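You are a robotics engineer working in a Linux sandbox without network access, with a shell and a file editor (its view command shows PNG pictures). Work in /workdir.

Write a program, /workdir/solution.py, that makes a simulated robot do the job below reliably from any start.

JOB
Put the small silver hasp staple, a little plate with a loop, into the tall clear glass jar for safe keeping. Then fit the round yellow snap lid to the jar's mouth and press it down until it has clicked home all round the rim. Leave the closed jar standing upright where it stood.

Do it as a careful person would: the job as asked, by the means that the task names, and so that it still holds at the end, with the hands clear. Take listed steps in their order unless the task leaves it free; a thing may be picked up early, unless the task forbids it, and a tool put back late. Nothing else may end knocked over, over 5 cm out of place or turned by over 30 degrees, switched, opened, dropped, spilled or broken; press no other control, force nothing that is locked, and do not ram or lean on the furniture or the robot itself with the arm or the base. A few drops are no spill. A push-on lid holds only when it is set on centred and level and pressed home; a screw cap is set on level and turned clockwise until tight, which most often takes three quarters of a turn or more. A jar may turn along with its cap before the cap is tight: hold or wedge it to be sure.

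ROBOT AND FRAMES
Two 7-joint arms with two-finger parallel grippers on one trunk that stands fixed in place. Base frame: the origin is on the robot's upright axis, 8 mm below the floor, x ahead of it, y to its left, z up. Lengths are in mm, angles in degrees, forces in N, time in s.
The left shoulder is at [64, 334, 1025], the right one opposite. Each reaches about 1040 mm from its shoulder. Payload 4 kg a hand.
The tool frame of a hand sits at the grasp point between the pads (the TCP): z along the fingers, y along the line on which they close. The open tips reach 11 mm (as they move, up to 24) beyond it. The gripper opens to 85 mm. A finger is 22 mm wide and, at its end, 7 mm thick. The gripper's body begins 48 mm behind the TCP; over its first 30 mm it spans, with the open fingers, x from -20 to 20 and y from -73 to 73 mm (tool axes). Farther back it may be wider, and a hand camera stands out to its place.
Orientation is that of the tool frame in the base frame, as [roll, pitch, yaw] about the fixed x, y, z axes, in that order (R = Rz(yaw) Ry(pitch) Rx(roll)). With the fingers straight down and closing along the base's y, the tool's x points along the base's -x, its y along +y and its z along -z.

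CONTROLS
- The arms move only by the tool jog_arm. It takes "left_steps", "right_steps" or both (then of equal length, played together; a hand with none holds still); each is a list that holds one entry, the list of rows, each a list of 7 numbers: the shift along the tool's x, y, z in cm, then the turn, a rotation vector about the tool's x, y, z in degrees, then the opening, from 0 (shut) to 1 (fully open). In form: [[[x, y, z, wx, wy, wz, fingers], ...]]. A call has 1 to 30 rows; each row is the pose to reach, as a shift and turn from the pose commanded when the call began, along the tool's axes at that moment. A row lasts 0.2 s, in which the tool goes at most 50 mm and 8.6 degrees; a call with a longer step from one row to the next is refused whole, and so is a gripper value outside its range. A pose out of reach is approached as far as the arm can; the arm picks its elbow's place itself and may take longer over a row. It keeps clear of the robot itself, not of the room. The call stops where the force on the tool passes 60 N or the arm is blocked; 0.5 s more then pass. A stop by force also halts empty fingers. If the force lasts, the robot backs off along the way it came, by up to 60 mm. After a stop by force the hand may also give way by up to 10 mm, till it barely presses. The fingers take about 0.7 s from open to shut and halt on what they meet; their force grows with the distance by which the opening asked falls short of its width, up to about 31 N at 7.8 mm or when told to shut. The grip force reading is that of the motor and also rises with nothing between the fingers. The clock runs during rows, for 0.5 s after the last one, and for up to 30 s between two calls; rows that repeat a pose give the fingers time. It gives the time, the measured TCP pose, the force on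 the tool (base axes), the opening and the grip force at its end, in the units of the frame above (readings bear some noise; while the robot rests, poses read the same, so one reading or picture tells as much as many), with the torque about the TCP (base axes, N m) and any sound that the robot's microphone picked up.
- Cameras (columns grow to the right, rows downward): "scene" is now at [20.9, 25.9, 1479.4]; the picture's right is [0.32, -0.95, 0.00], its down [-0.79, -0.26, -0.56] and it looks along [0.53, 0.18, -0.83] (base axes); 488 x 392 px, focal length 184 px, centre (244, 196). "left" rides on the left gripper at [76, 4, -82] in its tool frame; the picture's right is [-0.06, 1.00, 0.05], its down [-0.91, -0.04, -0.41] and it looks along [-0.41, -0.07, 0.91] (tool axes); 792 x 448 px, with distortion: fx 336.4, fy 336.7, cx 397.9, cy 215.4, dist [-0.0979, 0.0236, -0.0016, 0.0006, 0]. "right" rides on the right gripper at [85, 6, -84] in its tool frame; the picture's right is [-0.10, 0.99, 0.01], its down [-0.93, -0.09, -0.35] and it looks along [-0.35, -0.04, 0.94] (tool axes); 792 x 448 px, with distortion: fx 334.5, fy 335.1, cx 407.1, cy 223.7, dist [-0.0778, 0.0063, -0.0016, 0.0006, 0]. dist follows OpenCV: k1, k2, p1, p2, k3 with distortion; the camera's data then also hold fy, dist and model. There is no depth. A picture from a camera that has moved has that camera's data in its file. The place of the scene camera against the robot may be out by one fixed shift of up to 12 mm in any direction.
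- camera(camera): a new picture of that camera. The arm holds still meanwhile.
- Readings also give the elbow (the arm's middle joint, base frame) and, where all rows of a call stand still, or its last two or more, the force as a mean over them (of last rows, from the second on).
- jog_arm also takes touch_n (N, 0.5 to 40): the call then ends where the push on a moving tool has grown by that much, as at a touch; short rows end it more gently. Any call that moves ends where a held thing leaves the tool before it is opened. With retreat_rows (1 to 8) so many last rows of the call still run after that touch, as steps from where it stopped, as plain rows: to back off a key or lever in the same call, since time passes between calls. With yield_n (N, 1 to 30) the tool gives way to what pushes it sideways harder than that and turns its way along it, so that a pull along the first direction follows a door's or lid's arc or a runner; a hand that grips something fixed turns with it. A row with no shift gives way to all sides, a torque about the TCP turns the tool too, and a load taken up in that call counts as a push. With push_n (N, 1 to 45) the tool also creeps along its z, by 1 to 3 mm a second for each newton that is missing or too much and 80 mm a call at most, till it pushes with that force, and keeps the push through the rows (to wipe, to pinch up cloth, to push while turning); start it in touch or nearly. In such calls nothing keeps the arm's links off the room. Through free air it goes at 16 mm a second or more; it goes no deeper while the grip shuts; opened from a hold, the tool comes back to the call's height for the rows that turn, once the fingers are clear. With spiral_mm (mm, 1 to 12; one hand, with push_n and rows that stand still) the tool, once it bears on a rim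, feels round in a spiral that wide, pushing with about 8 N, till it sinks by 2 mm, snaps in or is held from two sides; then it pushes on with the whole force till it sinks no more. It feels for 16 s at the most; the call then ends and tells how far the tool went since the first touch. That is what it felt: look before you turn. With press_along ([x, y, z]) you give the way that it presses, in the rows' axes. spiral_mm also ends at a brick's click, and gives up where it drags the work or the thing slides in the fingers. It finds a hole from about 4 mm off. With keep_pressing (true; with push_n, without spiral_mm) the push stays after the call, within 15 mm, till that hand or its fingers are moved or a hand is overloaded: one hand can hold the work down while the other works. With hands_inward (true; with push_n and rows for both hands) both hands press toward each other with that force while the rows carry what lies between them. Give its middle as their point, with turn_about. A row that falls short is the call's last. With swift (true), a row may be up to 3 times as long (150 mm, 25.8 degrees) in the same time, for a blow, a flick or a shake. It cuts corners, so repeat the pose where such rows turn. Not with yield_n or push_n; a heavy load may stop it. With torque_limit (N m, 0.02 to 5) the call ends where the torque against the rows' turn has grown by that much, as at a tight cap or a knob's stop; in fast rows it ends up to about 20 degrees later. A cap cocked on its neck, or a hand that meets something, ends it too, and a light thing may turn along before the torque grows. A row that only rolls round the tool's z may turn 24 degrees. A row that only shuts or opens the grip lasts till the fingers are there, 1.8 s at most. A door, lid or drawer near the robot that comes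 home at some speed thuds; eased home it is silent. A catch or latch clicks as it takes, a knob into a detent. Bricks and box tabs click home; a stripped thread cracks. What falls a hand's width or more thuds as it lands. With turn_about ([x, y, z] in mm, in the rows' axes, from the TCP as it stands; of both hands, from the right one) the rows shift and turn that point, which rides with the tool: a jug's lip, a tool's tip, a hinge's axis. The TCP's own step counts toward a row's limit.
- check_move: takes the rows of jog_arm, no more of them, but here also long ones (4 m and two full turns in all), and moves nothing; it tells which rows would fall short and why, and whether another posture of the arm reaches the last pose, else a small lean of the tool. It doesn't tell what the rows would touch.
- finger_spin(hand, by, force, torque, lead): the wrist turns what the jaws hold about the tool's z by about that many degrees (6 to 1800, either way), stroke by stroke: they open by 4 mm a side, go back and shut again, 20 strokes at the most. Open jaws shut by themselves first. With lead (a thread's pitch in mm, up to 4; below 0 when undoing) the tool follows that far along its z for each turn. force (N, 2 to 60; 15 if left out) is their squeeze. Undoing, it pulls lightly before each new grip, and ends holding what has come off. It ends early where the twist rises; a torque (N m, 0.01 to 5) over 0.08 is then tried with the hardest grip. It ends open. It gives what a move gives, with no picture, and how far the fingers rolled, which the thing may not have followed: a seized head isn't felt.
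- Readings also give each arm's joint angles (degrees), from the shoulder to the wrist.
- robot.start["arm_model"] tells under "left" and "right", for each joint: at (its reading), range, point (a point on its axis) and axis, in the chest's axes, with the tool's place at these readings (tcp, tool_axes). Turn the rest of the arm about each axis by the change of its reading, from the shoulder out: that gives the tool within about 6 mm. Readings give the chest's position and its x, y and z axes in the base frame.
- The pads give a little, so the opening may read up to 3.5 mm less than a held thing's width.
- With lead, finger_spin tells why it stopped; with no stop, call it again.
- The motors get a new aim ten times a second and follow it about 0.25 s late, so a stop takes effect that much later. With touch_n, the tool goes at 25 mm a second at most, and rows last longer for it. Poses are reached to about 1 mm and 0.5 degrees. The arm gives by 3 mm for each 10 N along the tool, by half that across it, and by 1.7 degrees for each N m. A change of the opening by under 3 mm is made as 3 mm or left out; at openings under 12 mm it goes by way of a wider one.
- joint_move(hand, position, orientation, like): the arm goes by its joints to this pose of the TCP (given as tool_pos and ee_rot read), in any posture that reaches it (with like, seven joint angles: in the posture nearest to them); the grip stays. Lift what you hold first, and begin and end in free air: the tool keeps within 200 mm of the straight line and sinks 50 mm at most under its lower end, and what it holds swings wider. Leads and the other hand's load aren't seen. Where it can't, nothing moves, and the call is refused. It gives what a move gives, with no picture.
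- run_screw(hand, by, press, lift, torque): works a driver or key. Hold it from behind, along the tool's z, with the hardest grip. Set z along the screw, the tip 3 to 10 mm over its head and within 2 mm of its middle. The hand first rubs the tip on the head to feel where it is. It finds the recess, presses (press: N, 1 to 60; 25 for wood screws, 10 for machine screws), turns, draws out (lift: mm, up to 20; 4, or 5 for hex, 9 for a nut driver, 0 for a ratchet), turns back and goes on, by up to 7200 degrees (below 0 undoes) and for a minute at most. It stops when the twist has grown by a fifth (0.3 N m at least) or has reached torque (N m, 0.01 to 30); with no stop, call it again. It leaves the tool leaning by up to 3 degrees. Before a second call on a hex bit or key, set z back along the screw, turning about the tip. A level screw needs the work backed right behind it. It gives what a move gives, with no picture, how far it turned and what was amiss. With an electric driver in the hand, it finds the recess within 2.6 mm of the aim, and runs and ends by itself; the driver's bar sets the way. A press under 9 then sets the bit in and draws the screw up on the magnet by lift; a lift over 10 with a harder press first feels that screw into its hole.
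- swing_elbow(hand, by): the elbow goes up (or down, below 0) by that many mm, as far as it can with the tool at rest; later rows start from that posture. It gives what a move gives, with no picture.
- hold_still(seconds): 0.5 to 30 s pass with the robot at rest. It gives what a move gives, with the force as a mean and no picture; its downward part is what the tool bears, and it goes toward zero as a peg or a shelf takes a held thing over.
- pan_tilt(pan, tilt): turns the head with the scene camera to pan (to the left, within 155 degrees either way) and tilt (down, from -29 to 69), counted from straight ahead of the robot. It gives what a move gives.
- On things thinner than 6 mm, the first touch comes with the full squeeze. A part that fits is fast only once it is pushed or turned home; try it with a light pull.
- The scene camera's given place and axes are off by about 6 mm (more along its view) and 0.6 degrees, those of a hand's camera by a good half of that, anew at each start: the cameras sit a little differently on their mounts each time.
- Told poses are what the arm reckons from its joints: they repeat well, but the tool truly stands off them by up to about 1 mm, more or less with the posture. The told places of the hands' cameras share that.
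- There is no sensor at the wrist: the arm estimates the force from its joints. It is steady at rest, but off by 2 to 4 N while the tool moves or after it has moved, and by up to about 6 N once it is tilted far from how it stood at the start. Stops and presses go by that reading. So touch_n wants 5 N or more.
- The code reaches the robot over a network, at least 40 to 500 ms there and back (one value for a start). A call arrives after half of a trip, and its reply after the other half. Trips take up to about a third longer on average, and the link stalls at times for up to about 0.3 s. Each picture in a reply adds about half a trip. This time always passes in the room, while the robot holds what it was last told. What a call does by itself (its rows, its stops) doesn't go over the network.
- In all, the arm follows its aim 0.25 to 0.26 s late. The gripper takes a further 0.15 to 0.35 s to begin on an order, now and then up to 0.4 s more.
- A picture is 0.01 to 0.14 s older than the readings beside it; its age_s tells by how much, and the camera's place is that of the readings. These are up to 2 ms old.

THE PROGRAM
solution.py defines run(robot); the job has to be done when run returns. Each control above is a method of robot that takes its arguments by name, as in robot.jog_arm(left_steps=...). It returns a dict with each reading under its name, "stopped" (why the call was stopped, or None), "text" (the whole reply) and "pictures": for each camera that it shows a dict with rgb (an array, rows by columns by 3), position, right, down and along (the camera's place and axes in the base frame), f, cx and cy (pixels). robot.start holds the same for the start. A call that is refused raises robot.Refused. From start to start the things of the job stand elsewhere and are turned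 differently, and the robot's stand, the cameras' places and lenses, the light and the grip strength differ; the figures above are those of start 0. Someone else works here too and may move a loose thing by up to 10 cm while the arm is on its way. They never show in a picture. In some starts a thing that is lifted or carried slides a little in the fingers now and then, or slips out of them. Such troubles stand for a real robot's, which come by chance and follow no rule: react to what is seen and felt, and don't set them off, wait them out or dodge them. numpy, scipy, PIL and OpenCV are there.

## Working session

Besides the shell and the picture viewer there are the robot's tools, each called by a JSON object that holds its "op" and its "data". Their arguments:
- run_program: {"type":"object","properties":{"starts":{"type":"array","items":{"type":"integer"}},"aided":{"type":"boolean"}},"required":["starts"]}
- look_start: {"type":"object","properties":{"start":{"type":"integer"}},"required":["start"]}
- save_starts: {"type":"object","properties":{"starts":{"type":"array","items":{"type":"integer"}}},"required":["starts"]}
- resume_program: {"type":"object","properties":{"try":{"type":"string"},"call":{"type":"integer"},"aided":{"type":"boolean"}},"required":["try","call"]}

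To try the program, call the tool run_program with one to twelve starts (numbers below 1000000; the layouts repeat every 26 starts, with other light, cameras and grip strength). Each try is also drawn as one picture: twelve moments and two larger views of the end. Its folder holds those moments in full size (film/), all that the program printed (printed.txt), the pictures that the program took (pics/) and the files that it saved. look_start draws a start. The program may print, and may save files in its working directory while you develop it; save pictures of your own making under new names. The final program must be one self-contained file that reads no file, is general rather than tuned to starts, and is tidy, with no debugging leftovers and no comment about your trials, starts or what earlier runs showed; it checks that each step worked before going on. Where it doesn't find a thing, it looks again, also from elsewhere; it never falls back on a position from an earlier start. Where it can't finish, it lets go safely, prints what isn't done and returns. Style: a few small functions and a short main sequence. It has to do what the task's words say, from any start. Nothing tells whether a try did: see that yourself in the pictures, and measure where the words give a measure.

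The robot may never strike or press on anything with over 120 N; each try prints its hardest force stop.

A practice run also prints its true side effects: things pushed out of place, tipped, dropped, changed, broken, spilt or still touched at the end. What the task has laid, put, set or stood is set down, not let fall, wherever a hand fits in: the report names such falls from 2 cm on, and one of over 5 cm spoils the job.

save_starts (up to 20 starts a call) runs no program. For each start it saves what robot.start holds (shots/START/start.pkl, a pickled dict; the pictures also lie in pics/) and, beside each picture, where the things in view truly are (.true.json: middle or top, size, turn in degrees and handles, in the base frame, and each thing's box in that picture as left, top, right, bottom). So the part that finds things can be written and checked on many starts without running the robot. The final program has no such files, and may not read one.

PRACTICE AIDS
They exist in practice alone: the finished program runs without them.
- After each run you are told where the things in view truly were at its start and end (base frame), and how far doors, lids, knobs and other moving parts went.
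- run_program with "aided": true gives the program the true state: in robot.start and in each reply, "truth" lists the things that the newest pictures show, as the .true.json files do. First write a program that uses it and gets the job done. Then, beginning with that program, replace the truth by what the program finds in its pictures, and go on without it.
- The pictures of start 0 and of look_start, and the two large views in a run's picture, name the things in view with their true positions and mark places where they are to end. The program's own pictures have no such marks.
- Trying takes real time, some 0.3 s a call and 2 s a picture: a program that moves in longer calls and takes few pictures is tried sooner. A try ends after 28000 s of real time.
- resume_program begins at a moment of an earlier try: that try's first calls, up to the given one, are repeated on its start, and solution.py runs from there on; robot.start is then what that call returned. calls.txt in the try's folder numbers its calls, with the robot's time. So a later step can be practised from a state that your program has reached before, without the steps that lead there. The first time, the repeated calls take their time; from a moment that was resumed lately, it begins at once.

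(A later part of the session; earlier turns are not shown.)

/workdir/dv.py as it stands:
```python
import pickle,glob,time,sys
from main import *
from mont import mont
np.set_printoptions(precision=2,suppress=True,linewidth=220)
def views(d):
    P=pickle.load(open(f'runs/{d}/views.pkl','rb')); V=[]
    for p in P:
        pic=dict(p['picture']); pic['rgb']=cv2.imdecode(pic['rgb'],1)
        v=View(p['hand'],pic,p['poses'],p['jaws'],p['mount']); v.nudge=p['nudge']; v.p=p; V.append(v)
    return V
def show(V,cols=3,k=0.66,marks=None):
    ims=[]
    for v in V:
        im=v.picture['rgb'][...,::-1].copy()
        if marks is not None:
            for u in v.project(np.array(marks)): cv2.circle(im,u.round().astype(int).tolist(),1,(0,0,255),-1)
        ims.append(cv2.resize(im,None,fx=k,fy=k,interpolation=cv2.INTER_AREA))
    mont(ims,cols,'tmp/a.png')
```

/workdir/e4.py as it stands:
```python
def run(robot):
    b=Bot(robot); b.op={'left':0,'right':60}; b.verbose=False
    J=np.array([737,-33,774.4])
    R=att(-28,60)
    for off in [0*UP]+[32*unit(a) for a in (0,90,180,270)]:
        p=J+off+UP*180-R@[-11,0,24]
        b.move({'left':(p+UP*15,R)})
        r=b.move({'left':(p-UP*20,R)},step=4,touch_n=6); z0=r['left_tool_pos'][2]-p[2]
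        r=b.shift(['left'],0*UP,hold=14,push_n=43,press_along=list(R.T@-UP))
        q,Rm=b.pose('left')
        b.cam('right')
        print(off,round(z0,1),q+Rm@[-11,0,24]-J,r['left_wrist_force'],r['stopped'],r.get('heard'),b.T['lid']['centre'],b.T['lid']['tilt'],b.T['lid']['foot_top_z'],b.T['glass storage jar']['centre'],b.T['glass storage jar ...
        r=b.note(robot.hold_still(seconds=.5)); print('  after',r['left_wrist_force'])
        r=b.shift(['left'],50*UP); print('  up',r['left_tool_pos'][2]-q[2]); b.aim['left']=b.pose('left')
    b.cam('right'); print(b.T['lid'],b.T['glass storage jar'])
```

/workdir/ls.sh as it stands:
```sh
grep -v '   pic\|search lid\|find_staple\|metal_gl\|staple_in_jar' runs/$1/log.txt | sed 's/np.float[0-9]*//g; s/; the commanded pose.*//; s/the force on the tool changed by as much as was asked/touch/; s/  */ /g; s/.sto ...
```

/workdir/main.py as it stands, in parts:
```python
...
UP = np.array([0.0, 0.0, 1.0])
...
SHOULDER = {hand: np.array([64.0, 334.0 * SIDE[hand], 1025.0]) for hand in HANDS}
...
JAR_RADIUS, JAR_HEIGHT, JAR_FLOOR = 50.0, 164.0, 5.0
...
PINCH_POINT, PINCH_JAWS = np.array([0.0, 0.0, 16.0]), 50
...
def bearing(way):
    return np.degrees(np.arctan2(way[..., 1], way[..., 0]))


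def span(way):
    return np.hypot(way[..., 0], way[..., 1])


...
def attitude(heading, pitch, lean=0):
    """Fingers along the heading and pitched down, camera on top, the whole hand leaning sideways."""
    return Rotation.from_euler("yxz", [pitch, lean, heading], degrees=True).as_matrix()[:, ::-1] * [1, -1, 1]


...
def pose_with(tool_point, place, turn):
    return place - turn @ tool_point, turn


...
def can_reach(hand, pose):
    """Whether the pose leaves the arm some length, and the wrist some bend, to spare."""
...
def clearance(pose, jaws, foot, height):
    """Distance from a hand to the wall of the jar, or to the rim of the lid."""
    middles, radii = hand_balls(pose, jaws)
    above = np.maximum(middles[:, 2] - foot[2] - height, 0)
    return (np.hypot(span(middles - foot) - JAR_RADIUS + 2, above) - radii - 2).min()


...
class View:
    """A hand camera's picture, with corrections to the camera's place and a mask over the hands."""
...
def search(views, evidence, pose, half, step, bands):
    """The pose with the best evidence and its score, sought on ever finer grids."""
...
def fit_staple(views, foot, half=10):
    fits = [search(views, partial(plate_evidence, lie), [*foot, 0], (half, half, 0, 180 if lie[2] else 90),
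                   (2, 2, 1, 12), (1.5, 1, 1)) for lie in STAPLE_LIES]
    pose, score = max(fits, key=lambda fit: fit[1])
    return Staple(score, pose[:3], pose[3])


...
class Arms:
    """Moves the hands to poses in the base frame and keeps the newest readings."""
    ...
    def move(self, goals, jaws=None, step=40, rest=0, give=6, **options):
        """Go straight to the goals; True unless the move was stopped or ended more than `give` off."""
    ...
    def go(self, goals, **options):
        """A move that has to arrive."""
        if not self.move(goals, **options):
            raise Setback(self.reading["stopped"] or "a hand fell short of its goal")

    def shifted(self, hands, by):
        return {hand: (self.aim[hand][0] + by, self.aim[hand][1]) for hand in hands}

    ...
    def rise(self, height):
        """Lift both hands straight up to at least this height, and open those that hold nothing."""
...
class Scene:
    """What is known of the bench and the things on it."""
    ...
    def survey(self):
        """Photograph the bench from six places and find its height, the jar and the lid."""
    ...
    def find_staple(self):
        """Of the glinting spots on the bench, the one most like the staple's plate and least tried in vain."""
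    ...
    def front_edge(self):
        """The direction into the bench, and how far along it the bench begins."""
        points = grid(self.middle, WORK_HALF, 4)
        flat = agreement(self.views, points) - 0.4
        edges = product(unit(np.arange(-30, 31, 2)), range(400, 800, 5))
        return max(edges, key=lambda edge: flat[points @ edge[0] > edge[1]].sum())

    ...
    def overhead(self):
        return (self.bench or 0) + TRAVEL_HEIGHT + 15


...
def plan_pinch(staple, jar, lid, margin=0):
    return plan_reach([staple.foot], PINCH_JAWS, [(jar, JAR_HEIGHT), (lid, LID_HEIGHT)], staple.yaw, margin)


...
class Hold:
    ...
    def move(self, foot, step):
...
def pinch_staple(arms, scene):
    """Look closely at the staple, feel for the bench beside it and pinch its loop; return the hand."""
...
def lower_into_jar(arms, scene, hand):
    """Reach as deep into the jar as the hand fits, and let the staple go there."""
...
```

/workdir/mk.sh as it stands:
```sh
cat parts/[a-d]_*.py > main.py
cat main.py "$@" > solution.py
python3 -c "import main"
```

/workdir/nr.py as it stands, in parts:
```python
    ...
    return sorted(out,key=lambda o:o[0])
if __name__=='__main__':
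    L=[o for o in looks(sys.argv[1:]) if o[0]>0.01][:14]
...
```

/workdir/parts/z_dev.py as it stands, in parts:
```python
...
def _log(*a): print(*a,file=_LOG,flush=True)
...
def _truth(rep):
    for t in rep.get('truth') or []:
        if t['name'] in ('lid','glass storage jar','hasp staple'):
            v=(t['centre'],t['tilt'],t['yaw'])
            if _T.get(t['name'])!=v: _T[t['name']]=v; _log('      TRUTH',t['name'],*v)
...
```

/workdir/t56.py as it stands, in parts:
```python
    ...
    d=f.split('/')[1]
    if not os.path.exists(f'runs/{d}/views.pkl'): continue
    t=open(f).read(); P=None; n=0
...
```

```bash
cd /workdir && cat > e19.py <<'EOF'
def _run(robot):
    arms = Arms(robot); scene = Scene(arms)
    rng=np.random.default_rng(int(abs(robot.start['left_tool_pos'][0])*10))
    scene.find_staple=lambda: fit_staple(scene.views,np.r_[_T['hasp staple'][0][:2],scene.bench])
    for k in range(7):
        try:
            scene.misses=0 if k<5 else int(rng.integers(4))
            _T.pop('hasp staple',None)
            scene.survey()
            if 'hasp staple' not in _T or _T['hasp staple'][0][2]<700: return
            plan_pinch(scene.find_staple(),scene.jar,scene.lid)
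            hand=pinch_staple(arms,scene)
            if k>=5:
                with suppress(Setback): lower_into_jar(arms,scene,hand)
                arms.rise(scene.overhead())
                for m in (0,int(rng.integers(1,4))):
                    _T.pop('hasp staple',None); scene.misses=m; scene.survey()
                return
            arms.rise(scene.overhead())
            inward,edge=scene.front_edge()
            for _ in range(500):
                spot=np.array([rng.uniform(550,900),scene.jar[1]+rng.uniform(-250,280),scene.bench])
                hd=bearing(spot-SHOULDER[hand])+rng.uniform(-30,30)
                pose=pose_with(PINCH_POINT,spot+60*UP,attitude(hd,rng.choice([35,85]),rng.choice([-35,35])))
                if 80<spot@inward-edge<260 and span(spot-scene.jar)>110 and span(spot-scene.lid)>110 and can_reach(hand,pose) and can_reach(hand,(pose[0]+170*UP,pose[1])) and clearance(pose,20,scene.jar,JAR_HEIGHT)>10: break
            arms.go({hand:(pose[0]+170*UP,pose[1])},step=20)
            arms.move({hand:pose},step=20)
            arms.move(arms.shifted([hand],0),jaws=20,rest=3)
        except (Setback,robot.Refused) as e: _log('SETBACK',e)
        finally: arms.rise(scene.overhead())
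EOF
sh mk.sh parts/z_dev.py e19.py
```

```text
(no output)
```

{"op": "run_program", "data": {"starts": [52010,52019,52012,52020,52011,52014,52016,52021], "aided": true}}

```text
start 52010: the program ran to its end; ended at 324 s after 109 calls; force stops 0; side effects: staple on the floor; picture: runs/069_start52010/film.png
truly, at the start (base frame, mm): hasp staple middle [720.0, 273.0, 789.0], turned 49.0 degrees; glass storage jar middle [725.0, 112.0, 860.0], turned -136.0 degrees
truly, at the end (base frame, mm): 
truly, parts that move: hinge leaf turns from 0 (shut) to -180 (open) degrees: -86.8 at the start, -86.8 to -86.8 on the way, -86.8 at the end; hinge leaf turns from 0 (shut) to -180 (open) degrees: 0 at the start, 0 to 0 on the way, 0 at the end; hinge leaf turns from 0 (shut) to -180 (open) degrees: -14.2 at the start, -14.2 to -14.2 on the way, -14.2 at the end; hinge leaf turns from 0 (shut) to -180 (open) degrees: 0 at the start, 0 to 0 on the way, 0 at the end; hinge leaf turns from 0 (shut) to -180 (open) degrees: 0 at the start, 0 to 0 on the way, 0 at the end; hinge leaf turns from 0 (shut) to -180 (open) degrees: 0 at the start, 0 to 0 on the way, 0 at the end; hinge leaf turns from 0 (shut) to -180 (open) degrees: 0 at the start, 0 to 0 on the way, 0 at the end; front bolt guide slides from 29 (shut) to 85 (open) mm: 41.4 at the start, 41.4 to 46.4 on the way, 41.4 at the end

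start 52019: the program ran to its end; ended at 552 s after 193 calls; force stops 0; side effects: none; picture: runs/069_start52019/film.png
truly, at the start (base frame, mm): hasp staple middle [601.0, 294.0, 798.0], turned 124.0 degrees; glass storage jar middle [798.0, 238.0, 869.0], turned -177.0 degrees
truly, at the end (base frame, mm): hasp staple middle [807.0, 343.0, 797.0], turned 24.0 degrees; glass storage jar middle [798.0, 238.0, 869.0], turned -177.0 degrees; old punched disc middle [822.0, 341.0, 788.0], turned -85.0 degrees; old punched disc middle [820.0, 367.0, 788.0], turned -23.0 degrees; old punched disc middle [769.0, 343.0, 788.0], turned -17.0 degrees; old punched disc middle [802.0, 322.0, 788.0], turned -22.0 degrees; old punched disc middle [829.0, 357.0, 788.0], turned -71.0 degrees; punched disc middle [804.0, 389.0, 788.0], turned -72.0 degrees; old punched disc middle [779.0, 385.0, 788.0], turned -40.0 degrees; punched disc middle [761.0, 337.0, 788.0], turned 37.0 degrees; punched disc middle [787.0, 392.0, 788.0], turned -28.0 degrees; punched disc middle [795.0, 398.0, 788.0], turned -45.0 degrees; punched disc middle [842.0, 362.0, 788.0], turned -11.0 degrees; old punched disc middle [839.0, 333.0, 788.0], turned -84.0 degrees; old punched disc middle [845.0, 342.0, 788.0], turned -72.0 degrees; old punched disc middle [849.0, 352.0, 788.0], turned -71.0 degrees
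truly, parts that move: hinge leaf turns from 0 (shut) to -180 (open) degrees: 0 at the start, 0 to 0 on the way, 0 at the end; hinge leaf turns from 0 (shut) to -180 (open) degrees: -87.1 at the start, -87.1 to -87.1 on the way, -87.1 at the end; hinge leaf turns from 0 (shut) to -180 (open) degrees: 0 at the start, 0 to 0 on the way, 0 at the end; hinge leaf turns from 0 (shut) to -180 (open) degrees: 0 at the start, 0 to 0 on the way, 0 at the end; hinge leaf turns from 0 (shut) to -180 (open) degrees: 0 at the start, 0 to 0 on the way, 0 at the end; hinge leaf turns from 0 (shut) to -180 (open) degrees: 0 at the start, 0 to 0 on the way, 0 at the end; hinge leaf turns from 0 (shut) to -180 (open) degrees: 0 at the start, 0 to 0 on the way, 0 at the end; front bolt guide slides from 29 (shut) to 85 (open) mm: 41.4 at the start, 29 to 46.4 on the way, 41.4 at the end

start 52012: the program ran to its end; ended at 668 s after 213 calls; force stops 0; side effects: none; picture: runs/069_start52012/film.png
truly, at the start (base frame, mm): hasp staple middle [696.0, 297.0, 798.0], turned 58.0 degrees; glass storage jar middle [759.0, 12.0, 869.0], turned -14.0 degrees
truly, at the end (base frame, mm): hasp staple middle [769.0, 9.0, 803.0], turned -115.0 degrees; glass storage jar middle [759.0, 12.0, 869.0], turned -14.0 degrees; old punched disc middle [748.0, 363.0, 788.0], turned 19.0 degrees; old punched disc middle [769.0, 331.0, 788.0], turned -52.0 degrees; punched disc middle [787.0, 371.0, 788.0], turned -59.0 degrees; old punched disc middle [809.0, 328.0, 788.0], turned -39.0 degrees; old punched disc middle [804.0, 407.0, 788.0], turned -100.0 degrees; old punched disc middle [809.0, 399.0, 788.0], turned -46.0 degrees; punched disc middle [810.0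, 412.0, 788.0], turned -40.0 degrees; punched disc middle [809.0, 423.0, 788.0], turned -52.0 degrees; punched disc middle [819.0, 404.0, 788.0], turned -67.0 degrees; old punched disc middle [825.0, 382.0, 788.0], turned -45.0 degrees; lid middle [743.0, -126.0, 800.0], turned -83.0 degrees; punched disc middle [825.0, 393.0, 788.0], turned -73.0 degrees; old punched disc middle [803.0, 441.0, 788.0], turned -14.0 degrees; punched disc middle [829.0, 330.0, 788.0], turned -57.0 degrees
truly, parts that move: hinge leaf turns from 0 (shut) to -180 (open) degrees: 0 at the start, 0 to 0 on the way, 0 at the end; hinge leaf turns from 0 (shut) to -180 (open) degrees: 0 at the start, 0 to 0 on the way, 0 at the end; hinge leaf turns from 0 (shut) to -180 (open) degrees: -14.5 at the start, -14.5 to -14.5 on the way, -14.5 at the end; hinge leaf turns from 0 (shut) to -180 (open) degrees: -58.9 at the start, -58.9 to -58.9 on the way, -58.9 at the end; hinge leaf turns from 0 (shut) to -180 (open) degrees: -86.8 at the start, -86.8 to -86.8 on the way, -86.8 at the end; hinge leaf turns from 0 (shut) to -180 (open) degrees: 0 at the start, 0 to 0 on the way, 0 at the end; hinge leaf turns from 0 (shut) to -180 (open) degrees: 0 at the start, 0 to 0 on the way, 0 at the end; hinge leaf turns from 0 (shut) to -180 (open) degrees: 0 at the start, 0 to 0 on the way, 0 at the end

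start 52020: the program ran to its end; ended at 593 s after 205 calls; force stops 0; side effects: none; picture: runs/069_start52020/film.png
truly, at the start (base frame, mm): hasp staple middle [650.0, 44.0, 783.0], turned 41.0 degrees; glass storage jar middle [749.0, -152.0, 854.0], turned -99.0 degrees
truly, at the end (base frame, mm): hasp staple middle [740.0, -145.0, 788.0], turned -103.0 degrees; glass storage jar middle [749.0, -152.0, 854.0], turned -99.0 degrees; small tin middle [671.0, 678.0, 802.0], turned -94.0 degrees; steel backing bar middle [858.0, 448.0, 785.0], turned -94.0 degrees; old punched disc middle [822.0, 312.0, 773.0], turned 124.0 degrees; punched disc middle [819.0, 295.0, 773.0], turned -56.0 degrees; old punched disc middle [766.0, 244.0, 773.0], turned -16.0 degrees; old punched disc middle [811.0, 282.0, 773.0], turned -25.0 degrees; old punched disc middle [837.0, 316.0, 773.0], turned -89.0 degrees; old punched disc middle [748.0, 225.0, 773.0], turned -33.0 degrees; old punched disc middle [829.0, 289.0, 773.0], turned -48.0 degrees; old punched disc middle [818.0, 273.0, 773.0], turned -53.0 degrees; punched disc middle [813.0, 263.0, 773.0], turned 117.0 degrees; punched disc middle [848.0, 302.0, 773.0], turned -83.0 degrees; old punched disc middle [830.0, 274.0, 773.0], turned -25.0 degrees; punched disc middle [841.0, 287.0, 773.0], turned -82.0 degrees
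truly, parts that move: left drawer slides from 0 (shut) to 330 (open) mm: 0 at the start, 0 to 0 on the way, 0 at the end; rear bolt guide slides from -85 (shut) to -21 (open) mm: -72.1 at the start, -72.1 to -72.1 on the way, -72.1 at the end; front bolt guide slides from 29 (shut) to 85 (open) mm: 29.2 at the start, 29.2 to 84 on the way, 29.2 at the end; hinge leaf turns from 0 (shut) to -180 (open) degrees: 0 at the start, 0 to 0 on the way, 0 at the end

start 52011: the program ran to its end; ended at 453 s after 133 calls; force stops 0; side effects: staple on the floor; picture: runs/069_start52011/film.png
truly, at the start (base frame, mm): hasp staple middle [712.0, 135.0, 786.0], turned -56.0 degrees; glass storage jar middle [591.0, -30.0, 857.0], turned -179.0 degrees
truly, at the end (base frame, mm): glass storage jar middle [591.0, -30.0, 857.0], turned -179.0 degrees; old punched disc middle [804.0, 418.0, 775.0], turned -51.0 degrees; old punched disc middle [795.0, 387.0, 775.0], turned -21.0 degrees; punched disc middle [803.0, 401.0, 775.0], turned -51.0 degrees; punched disc middle [812.0, 411.0, 775.0], turned -1.0 degrees; old punched disc middle [819.0, 423.0, 775.0], turned -85.0 degrees; old punched disc middle [803.0, 379.0, 775.0], turned -48.0 degrees; old punched disc middle [813.0, 396.0, 775.0], turned -44.0 degrees; punched disc middle [799.0, 369.0, 775.0], turned -59.0 degrees; old punched disc middle [766.0, 332.0, 775.0], turned -30.0 degrees; punched disc middle [799.0, 358.0, 775.0], turned -47.0 degrees; old punched disc middle [815.0, 381.0, 775.0], turned 160.0 degrees; punched disc middle [830.0, 426.0, 775.0], turned -61.0 degrees; punched disc middle [830.0, 411.0, 775.0], turned -78.0 degrees; punched disc middle [826.0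, 395.0, 775.0], turned -78.0 degrees; old punched disc middle [813.0, 369.0, 775.0], turned -7.0 degrees
truly, parts that move: hinge leaf turns from 0 (shut) to -180 (open) degrees: -86.7 at the start, -86.7 to -86.7 on the way, -86.7 at the end; hinge leaf turns from 0 (shut) to -180 (open) degrees: 0 at the start, 0 to 0 on the way, 0 at the end; hinge leaf turns from 0 (shut) to -180 (open) degrees: 0 at the start, 0 to 0 on the way, 0 at the end; hinge leaf turns from 0 (shut) to -180 (open) degrees: -14.2 at the start, -14.2 to -14.2 on the way, -14.2 at the end; front bolt guide slides from 29 (shut) to 85 (open) mm: 41.4 at the start, 29 to 46.4 on the way, 41.4 at the end; left drawer slides from 0 (shut) to 330 (open) mm: 0 at the start, 0 to 0 on the way, 0 at the end; hinge leaf turns from 0 (shut) to -180 (open) degrees: 0 at the start, 0 to 0 on the way, 0 at the end; hinge leaf turns from 0 (shut) to -180 (open) degrees: 0 at the start, 0 to 0 on the way, 0 at the end

start 52014: the program ran to its end; ended at 484 s after 162 calls; force stops 0; side effects: staple on the floor; picture: runs/069_start52014/film.png
truly, at the start (base frame, mm): hasp staple middle [746.0, 101.0, 794.0], turned 71.0 degrees; glass storage jar middle [748.0, -51.0, 865.0], turned -40.0 degrees
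truly, at the end (base frame, mm): glass storage jar middle [748.0, -51.0, 865.0], turned -40.0 degrees; old punched disc middle [796.0, 271.0, 784.0], turned -30.0 degrees; old punched disc middle [830.0, 319.0, 784.0], turned -25.0 degrees; punched disc middle [839.0, 332.0, 784.0], turned -55.0 degrees; old punched disc middle [841.0, 349.0, 784.0], turned -56.0 degrees; punched disc middle [803.0, 258.0, 784.0], turned -63.0 degrees; punched disc middle [833.0, 300.0, 784.0], turned -63.0 degrees; old punched disc middle [838.0, 310.0, 784.0], turned -52.0 degrees; punched disc middle [832.0, 289.0, 784.0], turned -51.0 degrees; punched disc middle [849.0, 341.0, 784.0], turned -5.0 degrees; old punched disc middle [849.0, 326.0, 784.0], turned -48.0 degrees; old punched disc middle [828.0, 276.0, 784.0], turned -57.0 degrees; lid middle [632.0, -251.0, 796.0], turned -87.0 degrees; old punched disc middle [856.0, 353.0, 784.0], turned -89.0 degrees; old punched disc middle [849.0, 311.0, 784.0], turned -24.0 degrees; old punched disc middle [823.0, 262.0, 784.0], turned -14.0 degrees
truly, parts that move: front bolt guide slides from 29 (shut) to 85 (open) mm: 41.4 at the start, 29 to 84 on the way, 41.4 at the end; left drawer slides from 0 (shut) to 330 (open) mm: 0 at the start, 0 to 0 on the way, 0 at the end; hinge leaf turns from 0 (shut) to -180 (open) degrees: 0 at the start, 0 to 0 on the way, 0 at the end; hinge leaf turns from 0 (shut) to -180 (open) degrees: 0 at the start, 0 to 0 on the way, 0 at the end; hinge leaf turns from 0 (shut) to -180 (open) degrees: -87.4 at the start, -87.4 to -87.4 on the way, -87.4 at the end; hinge leaf turns from 0 (shut) to -180 (open) degrees: 0 at the start, 0 to 0 on the way, 0 at the end; hinge leaf turns from 0 (shut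) to -180 (open) degrees: -17.6 at the start, -17.6 to -17.6 on the way, -17.6 at the end; hinge leaf turns from 0 (shut) to -180 (open) degrees: 0 at the start, 0 to 0 on the way, 0 at the end

start 52016: the program ran to its end; ended at 575 s after 183 calls; force stops 0; side effects: none; picture: runs/069_start52016/film.png
truly, at the start (base frame, mm): hasp staple middle [744.0, 329.0, 791.0], turned -129.0 degrees; glass storage jar middle [778.0, 100.0, 863.0], turned -119.0 degrees; lid middle [723.0, -147.0, 793.0], turned -84.0 degrees
truly, at the end (base frame, mm): hasp staple middle [744.0, 201.0, 790.0], turned 158.0 degrees; glass storage jar middle [778.0, 100.0, 863.0], turned -119.0 degrees; punched disc middle [893.0, 269.0, 781.0], turned -89.0 degrees; punched disc middle [931.0, 285.0, 781.0], turned -45.0 degrees; black hinge middle [910.0, -565.0, 784.0], turned -141.0 degrees; hinge leaf middle [923.0, -580.0, 787.0], turned to -17.6 degrees (shut 0.0, open -180.0); sheet offcut middle [940.0, -550.0, 786.0], turned -92.0 degrees; lid middle [723.0, -147.0, 793.0], turned -84.0 degrees; hinge leaf middle [954.0, -562.0, 784.0], turned to 0.0 degrees (shut 0.0, open -180.0); hinge leaf middle [957.0, -582.0, 793.0], turned to 0.0 degrees (shut 0.0, open -180.0); black hinge middle [956.0, -563.0, 782.0], turned -124.0 degrees; black hinge middle [959.0, -584.0, 791.0], turned -136.0 degrees; hinge leaf middle [975.0, -595.0, 790.0], turned to -41.3 degrees (shut 0.0, open -180.0); black hinge middle [975.0, -595.0, 782.0], turned -150.0 degrees
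truly, parts that move: hinge leaf turns from 0 (shut) to -180 (open) degrees: 0 at the start, 0 to 0 on the way, 0 at the end; hinge leaf turns from 0 (shut) to -180 (open) degrees: 0 at the start, 0 to 0 on the way, 0 at the end; hinge leaf turns from 0 (shut) to -180 (open) degrees: 0 at the start, 0 to 0 on the way, 0 at the end; hinge leaf turns from 0 (shut) to -180 (open) degrees: -86.9 at the start, -86.9 to -86.9 on the way, -86.9 at the end; hinge leaf turns from 0 (shut) to -180 (open) degrees: -58.3 at the start, -58.3 to -58.3 on the way, -58.3 at the end; hinge leaf turns from 0 (shut) to -180 (open) degrees: 0 at the start, 0 to 0 on the way, 0 at the end; hinge leaf turns from 0 (shut) to -180 (open) degrees: -17.6 at the start, -17.6 to -17.6 on the way, -17.6 at the end; hinge leaf turns from 0 (shut) to -180 (open) degrees: -17.6 at the start, -17.6 to -17.6 on the way, -17.6 at the end

start 52021: the program ran to its end; ended at 644 s after 204 calls; force stops 0; side effects: none; picture: runs/069_start52021/film.png
truly, at the start (base frame, mm): hasp staple middle [688.0, 129.0, 790.0], turned 109.0 degrees; glass storage jar middle [769.0, -27.0, 861.0], turned 78.0 degrees; lid middle [678.0, -239.0, 791.0], turned -94.0 degrees
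truly, at the end (base frame, mm): 
truly, parts that move: left drawer slides from 0 (shut) to 330 (open) mm: 0 at the start, 0 to 0 on the way, 0 at the end; front bolt guide slides from 29 (shut) to 85 (open) mm: 41.4 at the start, 29 to 41.4 on the way, 29 at the end; hinge leaf turns from 0 (shut) to -180 (open) degrees: 0 at the start, 0 to 0 on the way, 0 at the end; hinge leaf turns from 0 (shut) to -180 (open) degrees: -14 at the start, -14 to -14 on the way, -14 at the end; hinge leaf turns from 0 (shut) to -180 (open) degrees: -86.9 at the start, -86.9 to -86.9 on the way, -86.9 at the end; hinge leaf turns from 0 (shut) to -180 (open) degrees: 0 at the start, 0 to 0 on the way, 0 at the end; hinge leaf turns from 0 (shut) to -180 (open) degrees: 0 at the start, 0 to 0 on the way, 0 at the end
```

```bash
cd /workdir; for r in 52010 52011 52014; do echo == $r; sh ls.sh 069_start$r 1000 | grep -v 'calibrate\|search jar\|TRUTH [gl]' | tail -14 | cut -c1-200; done; grep -H 'TRUTH h\|SETB' runs/069*/log.txt | sed 's/runs.069_start//; s/.log.txt: *//; s/TRUTH hasp staple//' | cut -c1-80 | tr '\n' ';'
```

```text
== 52010
239.0 pinch_staple {'jaws': 50} True   l [ 748.8 232.2 1016.6] err [-0.2 0.9 0.6] hd -35 F [-0.8, -1.2, -1.8] op 49.9 [-32 63 -89 71 68 63 -6]  r [ 670.3 -448.7 1059.7] err [ 0.3 1.3 -0.3] hd 65 F [0.
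247.3 pinch_staple {'step': 10, 'touch_n': 10} True   l [748.9 231.6 851.2] err [-0.1 0.3 0.2] hd -35 F [-0.6, -1.4, -0.2] op 49.9 [-33 74 -79 83 82 47 -16]
 fit_staple pinch_staple Staple(score=(0.2890285), foot=array([753. , 224. , 777.89]), yaw=(57.0))
249.4 pinch_staple {'step': 10, 'touch_n': 8} True   l [745.4 229.9 820.3] err [-0.1 0.6 -0.7] hd -35 F [-0.7, -0.6, -1.2] op 49.9 [-33 76 -76 85 85 44 -18]
252.8 pinch_staple {'step': 2, 'touch_n': 6} False stopped in row 14 (left hand): touch  l [745.7 229.8 801. ] err [ 0.2 0.5 18. ] hd -35 F [-0.1, 0.2, 1.1] op 49.9 [-33 77 -75 85 87 43 -20]
 touch 777.7 bench 777.9
253.6 pinch_staple {} True   l [745.6 229.8 806.9] err [-0.1 0. -0.1] hd -35 F [-0.7, 0.7, -0.8] op 49.9 [-33 77 -75 85 86 43 -19]
255.4 pinch_staple {'jaws': 0, 'rest': 2} True   l [745.6 229.7 807.2] err [-0.1 -0.1 0.2] hd -35 F [-0.6, 0.5, -0.7] op 29.9 [-33 77 -75 85 86 43 -19]
259.0 back_off/rise {'step': 20} True   l [ 745.1 229.9 1016.6] err [-0.6 0.1 -1.3] hd -35 F [-0.4, -0.8, -0.3] op 29.9 [-32 62 -89 72 67 62 -7]  r [ 670.6 -450. 1059.8] err [ 0.6 0. -0.2] hd 65 F [1.
263.1 {'step': 20} True   l [ 604.1 326.9 1020.7] err [ 0.2 0.7 -0.3] hd 70 F [-2.9, -0.5, -0.6] op 29.9 [-12 46 -64 78 71 99 -38]
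266.2 {'step': 20} True   l [603.8 326.5 850.7] err [-0.1 0.3 -0.3] hd 70 F [-1.2, -0.4, 0.4] op 29.9 [-11 59 -57 90 80 87 -55]
267.7 {'jaws': 20, 'rest': 3} True   l [603.8 326.5 850.5] err [-0.1 0.3 -0.5] hd 70 F [-1.2, -0.5, 0.6] op 29.9 [-11 59 -57 90 80 87 -55]
270.2 back_off/rise {'step': 20} True   l [ 603.8 326.3 1017.9] err [-0.1 0.1 0. ] hd 70 F [0.0, -0.7, 0.4] op 29.9 [-12 46 -64 78 71 99 -38]  r [ 670.6 -450. 1059.8] err [ 0.6 0. -0.2] hd 65 F [1.0, 
323.9 back_off/rise {'step': 20} True   l [ 680.1 449.9 1051.1] err [ 0.1 -0.1 1.1] hd -70 F [0.4, 0.2, -0.3] op 85.1 [ -52 83 -116 47 48 92 63]  r [ 609.7 -20. 1070.1] err [-0.3 0. 0.1] hd -20 F [1.0
== 52011
365.3 pinch_staple {'step': 10, 'touch_n': 10} True   l [858.1 23.9 847.5] err [-0.1 0. -0.5] hd -25 F [-2.1, -1.9, -0.3] op 50.3 [ 3 78 -70 42 80 53 -22]
 fit_staple pinch_staple Staple(score=(0.45241025), foot=array([870. , 15.5 , 774.88]), yaw=(72.0))
368.1 pinch_staple {'step': 10, 'touch_n': 8} True   l [861.8 19.4 817.7] err [ 0.1 0. -0.3] hd -25 F [-0.1, -0.7, -0.4] op 50.3 [ 4 81 -70 42 82 51 -23]
371.9 pinch_staple {'step': 2, 'touch_n': 6} False stopped in row 15 (left hand): touch  l [861.7 19.8 797.7] err [ 0. 0.4 17.7] hd -25 F [-1.8, 0.3, 0.9] op 50.3 [ 4 82 -69 42 82 49 -24]
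 touch 774.4 bench 774.9
373.0 pinch_staple {} True   l [861.1 19.8 803.1] err [-0.6 0. -0.6] hd -25 F [-1.0, -1.3, -1.2] op 50.3 [ 4 82 -69 42 82 50 -24]
375.1 pinch_staple {'jaws': 0, 'rest': 2} True   l [861.4 19.8 803.5] err [-0.3 0. -0.2] hd -25 F [-1.1, -1.3, -0.7] op 21.9 [ 4 82 -69 42 82 50 -24]
378.2 back_off/rise {'step': 20} True   l [ 860.9 19.3 1014.8] err [-0.8 -0.5 -0.1] hd -25 F [-0.5, -0.5, -1.8] op 21.9 [ 13 69 -73 19 71 70 -6]  r [ 669.8 -450. 1060.4] err [-0.2 0. 0.4] hd 65 F [-1.
383.7 {'step': 20} True   l [ 660.1 171.9 1017.3] err [-1.1 -0.4 -0.6] hd 76 F [-0.3, -1.7, -0.5] op 21.9 [ 17 59 -52 39 74 112 -33]
386.4 {'step': 20} True   l [660.7 172.3 847.9] err [-0.5 0. -0. ] hd 76 F [-0.9, -2.3, -0.7] op 21.9 [ 14 67 -46 55 71 95 -48]
388.1 {'jaws': 20, 'rest': 3} True   l [660.6 172.7 847.8] err [-0.6 0.4 -0.1] hd 76 F [-1.3, -2.1, -1.0] op 21.9 [ 14 67 -46 55 71 95 -48]
390.7 back_off/rise {'step': 20} True   l [ 660.3 172. 1014.8] err [-0.9 -0.3 -0.1] hd 76 F [-1.7, -1.6, -1.1] op 21.9 [ 18 58 -47 39 70 109 -32]  r [ 669.8 -450.1 1060.4] err [-0.2 -0.1 0.4] hd 65 F 
 TRUTH hasp staple [459.0, 125.0, 2.0] 126 114.0
452.6 back_off/rise {'step': 20} True   l [ 680. 450.2 1049.8] err [ 0. 0.2 -0.2] hd -70 F [0.7, -2.0, -3.3] op 85.2 [ -52 83 -116 47 47 92 63]  r [ 610.3 -20.5 1069.7] err [ 0.3 -0.5 -0.3] hd -20 F [
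== 52014
413.9 pinch_staple {'step': 10, 'touch_n': 10} True   l [795. 346.3 856.3] err [0.1 0.4 0.1] hd -60 F [-0.9, 2.4, 2.0] op 50.5 [-33 86 -96 46 65 74 49]
 fit_staple pinch_staple Staple(score=(0.31833285), foot=array([798.5 , 337.5 , 783.06]), yaw=(-168.0))
416.1 pinch_staple {'step': 10, 'touch_n': 8} True   l [794.1 344.9 826.2] err [ 0.2 -0.5 0. ] hd -60 F [-0.6, 2.5, 1.9] op 50.5 [-34 88 -96 48 67 72 49]
419.7 pinch_staple {'step': 2, 'touch_n': 6} False stopped in row 15 (left hand): touch  l [794.3 345.5 806.4] err [ 0.4 0.1 18.2] hd -60 F [-1.6, 2.7, 2.8] op 50.5 [-34 90 -95 48 67 70 50]
 touch 783.2 bench 783.1
420.6 pinch_staple {} True   l [794. 345.4 812.6] err [-0.3 -0.1 0.2] hd -60 F [-0.8, 2.4, -0.3] op 50.5 [-34 89 -95 48 67 70 50]
422.4 pinch_staple {'jaws': 0, 'rest': 2} True   l [794. 345.5 813. ] err [-0.3 0. 0.6] hd -60 F [-0.8, 2.1, 2.2] op 22.0 [-34 89 -95 48 66 70 50]
425.3 back_off/rise {'step': 20} True   l [ 793.8 345.7 1023.2] err [-0.5 0.2 0.1] hd -60 F [-0.6, 2.8, -0.7] op 22.0 [-26 72 -97 27 59 89 52]  r [ 670.4 -450.2 1060.6] err [ 0.4 -0.2 0.6] hd 65 F [-1
429.9 {'step': 20} True   l [ 647.3 174.9 1019.3] err [-1.3 0.4 -1.3] hd -46 F [0.6, 4.5, 1.1] op 22.0 [-49 50 -72 110 72 2 -58]
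432.4 {'step': 20} True   l [648. 174.4 849.9] err [-0.6 -0.1 -0.7] hd -46 F [-1.2, 4.0, 1.9] op 22.0 [-29 56 -34 115 52 -32 -33]
434.4 {'jaws': 20, 'rest': 3} True   l [647.7 174.4 849.8] err [-0.9 -0.1 -0.8] hd -46 F [-1.2, 3.8, 2.2] op 21.7 [-29 56 -34 115 52 -32 -33]
436.8 back_off/rise {'step': 20} True   l [ 648.2 174.7 1022.7] err [-0.4 0.2 -0.4] hd -46 F [0.3, 4.3, 0.9] op 21.7 [-50 51 -74 110 76 4 -61]  r [ 670.4 -450.2 1060.5] err [ 0.4 -0.2 0.5] hd 65 F [-0
 TRUTH hasp staple [489.0, 108.0, 14.0] 0 55.0
484.1 back_off/rise {'step': 20} True   l [ 700.3 360. 1050.2] err [0.3 0. 0.2] hd -70 F [-1.0, 2.1, 2.5] op 85.1 [-51 74 -94 57 28 74 64]  r [ 629.9 -109.9 1070.5] err [-0.1 0.1 0.5] hd -20 F [-0.6, 
52010 [720.0, 273.0, 789.0] 0 49.0;52010 [664.0, -1.0, 788.0] 97 -9.0;52010 [757.0, 228.0, 788.0] 97 55.0;52011 [712.0, 135.0, 786.0] 0 -56.0;52011SETBACK the fingers did not meet the bench at the expected height;52011 [712.0, 135.0, 786.0] 0 -56.0;52011 [604.0, 107.0, 782.0] 126 162.0;52011 [862.0, 17.0, 782.0] 126 -18.0;52011 [459.0, 125.0, 2.0] 126 114.0;52012 [696.0, 297.0, 798.0] 0 58.0;52012 [697.0, 299.0, 798.0] 0 59.0;52012 [615.0, 290.0, 798.0] 0 66.0;52012SETBACK the staple is not seen where it was sought;52012 [606.0, 289.0, 798.0] 0 67.0;52012 [711.0, 81.0, 794.0] 126 -117.0;52012 [644.0, 99.0, 794.0] 126 57.0;52012 [872.0, 329.0, 798.0] 0 -99.0;52012 [772.0, 8.0, 1007.0] 10 -115.0;52012 [772.0, 7.0, 922.0] 10 -115.0;52012 [769.0, 9.0, 803.0] 0 -115.0;52012 [769.0, 9.0, 803.0] 0 -115.0;52014 [746.0, 101.0, 794.0] 0 71.0;52014 [722.0, 192.0, 794.0] 0 72.0;52014SETBACK the staple is not seen where it was sought;52014 [722.0, 192.0, 794.0] 0 72.0;52014 [675.0, 184.0, 794.0] 0 128.0;52014 [766.0, -248.0, 790.0] 126 -175.0;52014 [801.0, 330.0, 790.0] 126 -75.0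;52014 [489.0, 108.0, 14.0] 0 55.0;52016 [744.0, 329.0, 791.0] 0 -129.0;52016 [724.0, 346.0, 791.0] 0 -127.0;52016 [741.0, 360.0, 788.0] 126 36.0;52016SETBACK the staple is not seen where it was sought;52016 [741.0, 360.0, 788.0] 126 36.0;52016 [744.0, 201.0, 790.0] 97 158.0;52016SETBACK the staple is not seen where it was sought;52016 [744.0, 201.0, 790.0] 97 158.0;52016SETBACK the staple is not seen where it was sought;52016 [744.0, 201.0, 790.0] 97 158.0;52016SETBACK the staple is not seen where it was sought;52019 [601.0, 294.0, 798.0] 0 124.0;52019 [599.0, 293.0, 798.0] 0 116.0;52019 [645.0, 326.0, 798.0] 0 162.0;52019SETBACK the staple is not seen where it was sought;52019 [645.0, 326.0, 798.0] 0 162.0;52019 [645.0, 327.0, 798.0] 0 157.0;52019 [669.0, 348.0, 797.0] 97 49.0;52019 [807.0, 343.0, 797.0] 97 24.0;52019SETBACK the staple is not seen where it was sought;52019 [807.0, 343.0, 797.0] 97 24.0;52019SETBACK the staple is not seen where it was sought;52020 [650.0, 44.0, 783.0] 0 41.0;52020 [622.0, -28.0, 783.0] 0 44.0;52020SETBACK the fingers did not meet the bench at the expected height;52020 [622.0, -28.0, 783.0] 0 44.0;52020 [751.0, -393.0, 783.0] 0 -14.0;52020 [803.0, -275.0, 783.0] 0 -29.0;52020 [768.0, 24.0, 782.0] 97 -98.0;52020SETBACK the staple is not seen where it was sought;52020 [768.0, 24.0, 782.0] 97 -98.0;52020 [768.0, -167.0, 992.0] 84 -119.0;52020 [767.0, -167.0, 992.0] 84 -119.0;52020 [768.0, -167.0, 914.0] 84 -119.0;52020 [768.0, -167.0, 915.0] 84 -119.0;52020 [740.0, -145.0, 788.0] 0 -103.0;52020 [740.0, -145.0, 788.0] 0 -103.0;52021 [688.0, 129.0, 790.0] 0 109.0;52021 [651.0, -131.0, 786.0] 126 34.0;52021 [656.0, 121.0, 789.0] 97 73.0;52021 [817.0, 209.0, 790.0] 3 -114.0;52021 [725.0, 82.0, 789.0] 97 -105.0;52021 [873.0, 394.0, 786.0] 126 15.0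;52021SETBACK the fingers did not meet the bench at the expected height;52021 [873.0, 394.0, 786.0] 126 15.0;52021SETBACK the fingers did not meet the bench at the expected height;
```

```bash
cd /workdir && cat nr.py | head -30; cat nv.py | head -30; cat > ds.py <<'EOF'
# dataset index: surveys and near looks with staple truth
import pickle,glob,re,numpy as np,cv2
from main import *
np.set_printoptions(precision=2,suppress=True,linewidth=220)
_C={}
def load(d):
    if d not in _C: _C.clear(); _C[d]=pickle.load(open(f'runs/{d}/views.pkl','rb'))
    return _C[d]
def view(d,i):
    p=load(d)[i]; pic=dict(p['picture']); pic['rgb']=cv2.imdecode(pic['rgb'],1)
    v=View(p['hand'],pic,p['poses'],p['jaws'],p['mount']); v.nudge=p['nudge']; v.p=p; return v
if __name__=='__main__':
    for f in sorted(glob.glob('runs/*/views.pkl')):
        d=f.split('/')[1]
        P=load(d)
        if not P or 'who' not in P[0]: continue
        print(d,len(P),''.join('S' if p['who'].startswith('survey') else 'n' if p['who'].startswith('pi') else '.' for p in P).replace('SSSSSS','S'),'T' if any(p.get('truth') for p in P) else '',sorted(set(P[0])-{'hand','picture','poses','jaws','mount','nudge','who','truth'}))
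EOF
python3 ds.py | awk '{printf "%s %s %s|", $1,$3,($4=="T"?"T":"")}' | sed 's/_start/:/g; s/\.\.*/./g'; nproc
```

```text
from nv import *
import glob,re,sys
def looks(pats):
    out=[]
    for f in sorted(sum((glob.glob(f'runs/{p}*/log.txt') for p in pats),[])):
        P=None
        for m in re.finditer(r'pic (\d+) \w+\n   fit_staple pi\S* Staple\(score=np.float\d+\(([^)]*)\), foot=array\(\[([^\]]*)\]',open(f).read()):
            P=P or pickle.load(open(f[:-7]+'views.pkl','rb'))
            out.append((float(m[2]),f.split('start')[1][:-8],P[int(m[1])],np.array(m[3].split(','),float)))
    return sorted(out,key=lambda o:o[0])
if __name__=='__main__':
    L=[o for o in looks(sys.argv[1:]) if o[0]>0.01][:14]
    mont([crop(mk(p),f,50,f'{n} {s:.2f}') for s,n,p,f in L],7,'tmp/a.png')
from dv import *
D=pickle.load(open('tmp/near.pkl','rb'))
def mk(p):
    pic=dict(p['picture']); pic['rgb']=cv2.imdecode(pic['rgb'],1)
    v=View(p['hand'],pic,p['poses'],p['jaws'],p['mount']); v.nudge=p['nudge']; return v
def crop(v,p,h=45,txt=''):
    u=v.project(np.array(p)).round().astype(int); im=cv2.copyMakeBorder(v.picture['rgb'][...,::-1],400,400,400,400,0); u=np.clip(u,-300,[1100,740])+400
    im=cv2.resize(im[u[1]-h:u[1]+h,u[0]-h:u[0]+h],(170,170),interpolation=cv2.INTER_CUBIC); cv2.putText(im,txt,(2,12),0,0.4,(0,255,255)); return im
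if __name__=='__main__':
    E=sorted([d for d in D if d['score']<0.56],key=lambda d:(d['good']!=True,d['score']))
    E=[d for d in E if d['good']==True or d['score']>0.2]
    seen=set(); F=[]
    for d in E:
        key=(d['run'],tuple((d['aim'][:2]/30).round()))
        if key not in seen: F.append(d); seen.add(key)
    mont([crop(mk(d['P'][-1]),d['aim'],50,f"{d['run'].replace('start','')} {d['good']} {d['score']:.2f}") for d in F[:28]],7,'tmp/a.png')
015:1 Snn.S. T|015:13 SnnSnn.SSSSS T|016:1 Snnn.S.S T|016:13 Snnn.SS.S.S.S.S.S. T|016:25 SnnnSnnn.SS.SSS.S.S.S. T|016:7 Snnn.SS.S T|017:0 Snnn.S.S.S. T|017:10 SnnnSnnnSnnn.S.S.S.S. T|017:11 SnnnSnnn.SS. T|017:12 Snnn.SS. T|017:13 Snnn.SS.S. T|017:2 Snnn.S. T|017:3 SnnnSnnn.S. T|017:4 Snnn.S. T|017:5 Snnn.S.S.S.S.S.S. T|017:6 Snnn.S. T|017:8 Snnn.S. T|017:9 Snnn.S. T|022:0 Snnn.S. T|022:10 Snnn.S. T|022:19 Snnn.S. T|022:22 Snnn.SS. T|022:25 SnnnSnnn.SS. T|022:5 Snnn.S. T|023:37 Snnn.SS. |023:40 SnnnSnnn.S. |023:41 Snnn.SS. |023:42 SnnnSnnnSnnn.S. |023:43 Snnn.S. |023:44 Snnn.S.SS. |023:46 Snnn.S. |023:47 Snnn.S. |023:49 Snnn.S. |023:50 SnnnSnnn.S.S. |034:5 S.SS T|035:5 S.S.S. T|036:25 SS.S.S. T|037:25 SS.S.S. T|038:25 S.S. T|039:52 Snnn.S. |039:53 Snnn.S. |039:55 SnnnSnnn.SS. |039:57 SnnnSnnn.S. |039:59 Snnn.SS. |039:60 Snnn.SS. |039:62 Snnn.S.S. |039:64 SnnnSnnn.SS. |039:65 SnnnSnnn.SS. |039:77 Snnn.SS. |040:25 S.S.S. |042:1003 SnnnSnnn.S. T|042:4102 SnnnSnnnSnnnSnnn.S. T|042:61 Snnn.SS.S. T|042:71 SnnnSnnnSnnn.S.S.S.S. T|043:61 . T|044:61 . T|045:61 . |046:61 . |047:1003 Snnn.S. T|047:4102 SnnnSnnnSnnn.S. T|047:61 Snnn.S. T|047:71 Snnn.S. T|048:31 Snnn.S. T|048:4102 SnnnSnnn.S. T|048:42 Snnn.S. T|048:44 Snnn.S. T|048:62 Snnn.S. T|048:74 SnnnSnnn.S. T|049:105 Snnn.S. T|049:111 SnnnSnnnSnnnSnnn.SS. T|049:115 SnnnSnnn.SS.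 T|049:116 SnnnSnnnSnnnSnnn.SS. T|049:117 SnnnSnnn.SSSSSSSSSSSSSSSS T|049:127 Snnn.S. T|049:129 SnnnSSSSSSS T|050:117 SnnnSnnn.SS. T|050:129 Snnn.SS. T|051:129 SSnnnSnnnSnnnSnnnSnnnSnnnSnnn T|052:129 SSnnnSnnnSnnnSnnnSnnnSnnnSnnnSnnn T|053:129 SSnnn.SSSS. T|054:25 SS.S.S T|058:42 SS.S.S.S. T|059:312 Snnn.S. |059:313 SnnnSnnnSnnnSnnnSnnnSnnnSnnnSnnn |059:314 Snnn.S. |059:315 Snnn.S. |059:316 Snnn.S. |059:317 SnnnSnnn.S. |059:318 SnnnSnnn.S. |059:319 Snnn.SS. |059:320 Snnn.S. |059:321 Snnn.S. |059:323 Snnn.SS. |059:324 Snnn.SS. |061:325 Snnn.SSnnnSnnn.SS. T|061:326 SnnnSnnn.S. T|062:325 SnnnSnnn.Snnn.SS. T|062:326 SnnnSnnnSnnSnnnSnnnSnnn.S. T|063:336 SnnnSnnn.S. |063:337 Snnn.SS. |063:52000 Snnn.S. |063:52001 SnnnSnnnSnnn.S. |063:52002 Snnn.S. |063:52003 Snnn.S. |063:52004 SnnnSnnn.S. |063:52005 Snnn.S. |063:52006 SnnnSnnn.S. |063:52007 SnnnSnnn.SS. |063:52008 Snnn.S. |063:52009 SnnnSnnn.S. |064:42 S.S. T|066:52010 SSSS T|067:52019 SSSS T|069:52010 SnnnSnnnSnnnS T|069:52011 SnnnSnnnSnnnSnnnS T|069:52012 SnnnSnnnSnnnSnnnSnnnSnnn.SS T|069:52014 SnnnSnnnSnnnSnnnSnnnS T|069:52016 SnnnSnnnSnnnSnnnSnnnSnnnSnnn T|069:52019 SnnnSnnnSnnnSnnnSnnnSnnnSnnn T|069:52020 SnnnSnnnSnnnSnnnSnnnSnnn.SS T|069:52021 SnnnSnnnSnnnSnnnSnnnSnnnSnnn T|2
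```

```bash
cd /workdir && cat > ds2.py <<'EOF'
from ds import *
S=[];N=[]
for f in sorted(glob.glob('runs/*/views.pkl')):
    d=f.split('/')[1]
    if int(d[:3])<17: continue
    P=load(d)
    if not P or 'who' not in P[0]: continue
    L=open(f'runs/{d}/log.txt').read().splitlines(); T={}; last=None; cur=None; bench=None
    for l in L:
        m=re.search(r'TRUTH (hasp|glass|lid)[^\[]*\[([^\]]*)\] (\S+) (\S+)',l)
        if m: T[m[1]]=(np.array(m[2].split(','),float),float(m[3]),float(m[4]),last)
        m=re.match(r'   pic (\d+)',l)
        if m:
            last=int(m[1])
            if P[last]['who'].startswith('pi') and last>=2 and all(P[last-k]['who'].startswith('pi') for k in (1,2)) and cur is not None:
                cur['near']=last; cur['near_truth']=T.get('hasp')
        m=re.match(r'   calibrate \S* (\S+)',l)
        if m and last is not None and last>=5:
            if cur is None or cur['last']!=last: cur=dict(run=d,last=last); S.append(cur)
            cur.update(bench=float(m[1]),truth=T.get('hasp'),tjar=T.get('glass'),tlid=T.get('lid'))
        m=re.search(r'search jar_evidence survey\S* \[([^\]]*)\]',l)
        if m and cur: cur['jar']=np.array(m[1].split(),float)
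        m=re.search(r'search lid_evidence \S*survey\S* \[([^\]]*)\] (\S+)',l)
        if m and cur and float(m[2])>cur.get('lids',0): cur['lid']=np.array(m[1].split(),float); cur['lids']=float(m[2])
        if 'lower_into' in l and "'rest': 4" in l or 'thud' in l and 'jar' in l: T['dropped']=1
        if cur is not None and m: cur['dropped']=T.get('dropped',0)
pickle.dump(S,open('tmp/S.pkl','wb'))
print(len(S),sum('jar' in s for s in S),sum(s['truth'] is not None for s in S))
import collections
c=collections.Counter()
for s in S:
    t=s['truth']
    if t is None or 'jar' not in s: c['none',s.get('dropped'),'jar' in s]+=1; continue
    c['floor' if t[0][2]<700 else 'jar' if span(t[0]-s['jar'])<48 else 'bench',int(round(t[1]/30))*30,s.get('dropped')]+=1
print(c); print({s['run'][:3] for s in S if 'jar' not in s})
EOF
python3 ds2.py
```

```text
Traceback (most recent call last):
  File "/workdir/ds2.py", line 24, in <module>
    if m and cur and float(m[2])>cur.get('lids',0): cur['lid']=np.array(m[1].split(),float); cur['lids']=float(m[2])
                     ~~~~~^^^^^^
ValueError: could not convert string to float: '[0.'
```

```bash
cd /workdir && sed -i "s/\\\\\] (\\\\S+)',l)\$/\\\\] (-?[0-9.]+)',l)/" ds2.py && python3 ds2.py; grep -m12 'search\|jar \|calib' runs/017_start0/log.txt | cut -c1-150;  grep -m8 'search\|jar \|calib' runs/023_start37/log.txt | cut -c1-150
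```

```text
415 415 278
Counter({('bench', 0, 0): 100, ('none', 0, True): 71, ('none', 1, True): 66, ('jar', 0, 1): 60, ('jar', 0, None): 30, ('jar', 0, 0): 24, ('bench', 0, None): 23, ('bench', 90, 0): 17, ('bench', 120, 0): 12, ('jar', 90, None): 4, ('bench', 0, 1): 4, ('jar', 120, 1): 2, ('floor', 120, 0): 1, ('floor', 0, 0): 1})
set()
      TRUTH glass storage jar [607.0, 160.0, 870.0] 0 164.0
   calibrate survey 785.5432783376265
   calibrate survey 785.5658730533561
   search jar_evidence survey [607.5  160.62 785.57] [] 0.69
   search lid_evidence fit_level_lid/survey [ 712.5  -155.62  785.57] [0. 0.] 0.75
   search lid_evidence fit_level_lid/survey [630.   155.   944.82] [0. 0.] 0.1
   check_jar [1.07 1.09]
   check_jar [0.97 1.  ]
   check_jar [0.97 1.  ]
   calibrate survey 786.9676355562472
   calibrate survey 786.8773563222338
   search jar_evidence survey [607.5  160.62 786.88] [] 0.69
   calibrate survey 772.2043467036569
   calibrate survey 772.2684305746908
   search jar_evidence survey [590.31 -30.   772.27] 0.52
   search lid_evidence match_lid/survey [ 650.94 -198.44  772.27] 0.72
   search lid_evidence match_lid/survey [581.88  -6.88 915.89] 0.13
   check_jar [0.66 1.  ]
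   check_jar [0.89 2.  ]
   check_jar [0.92 2.  ]
```

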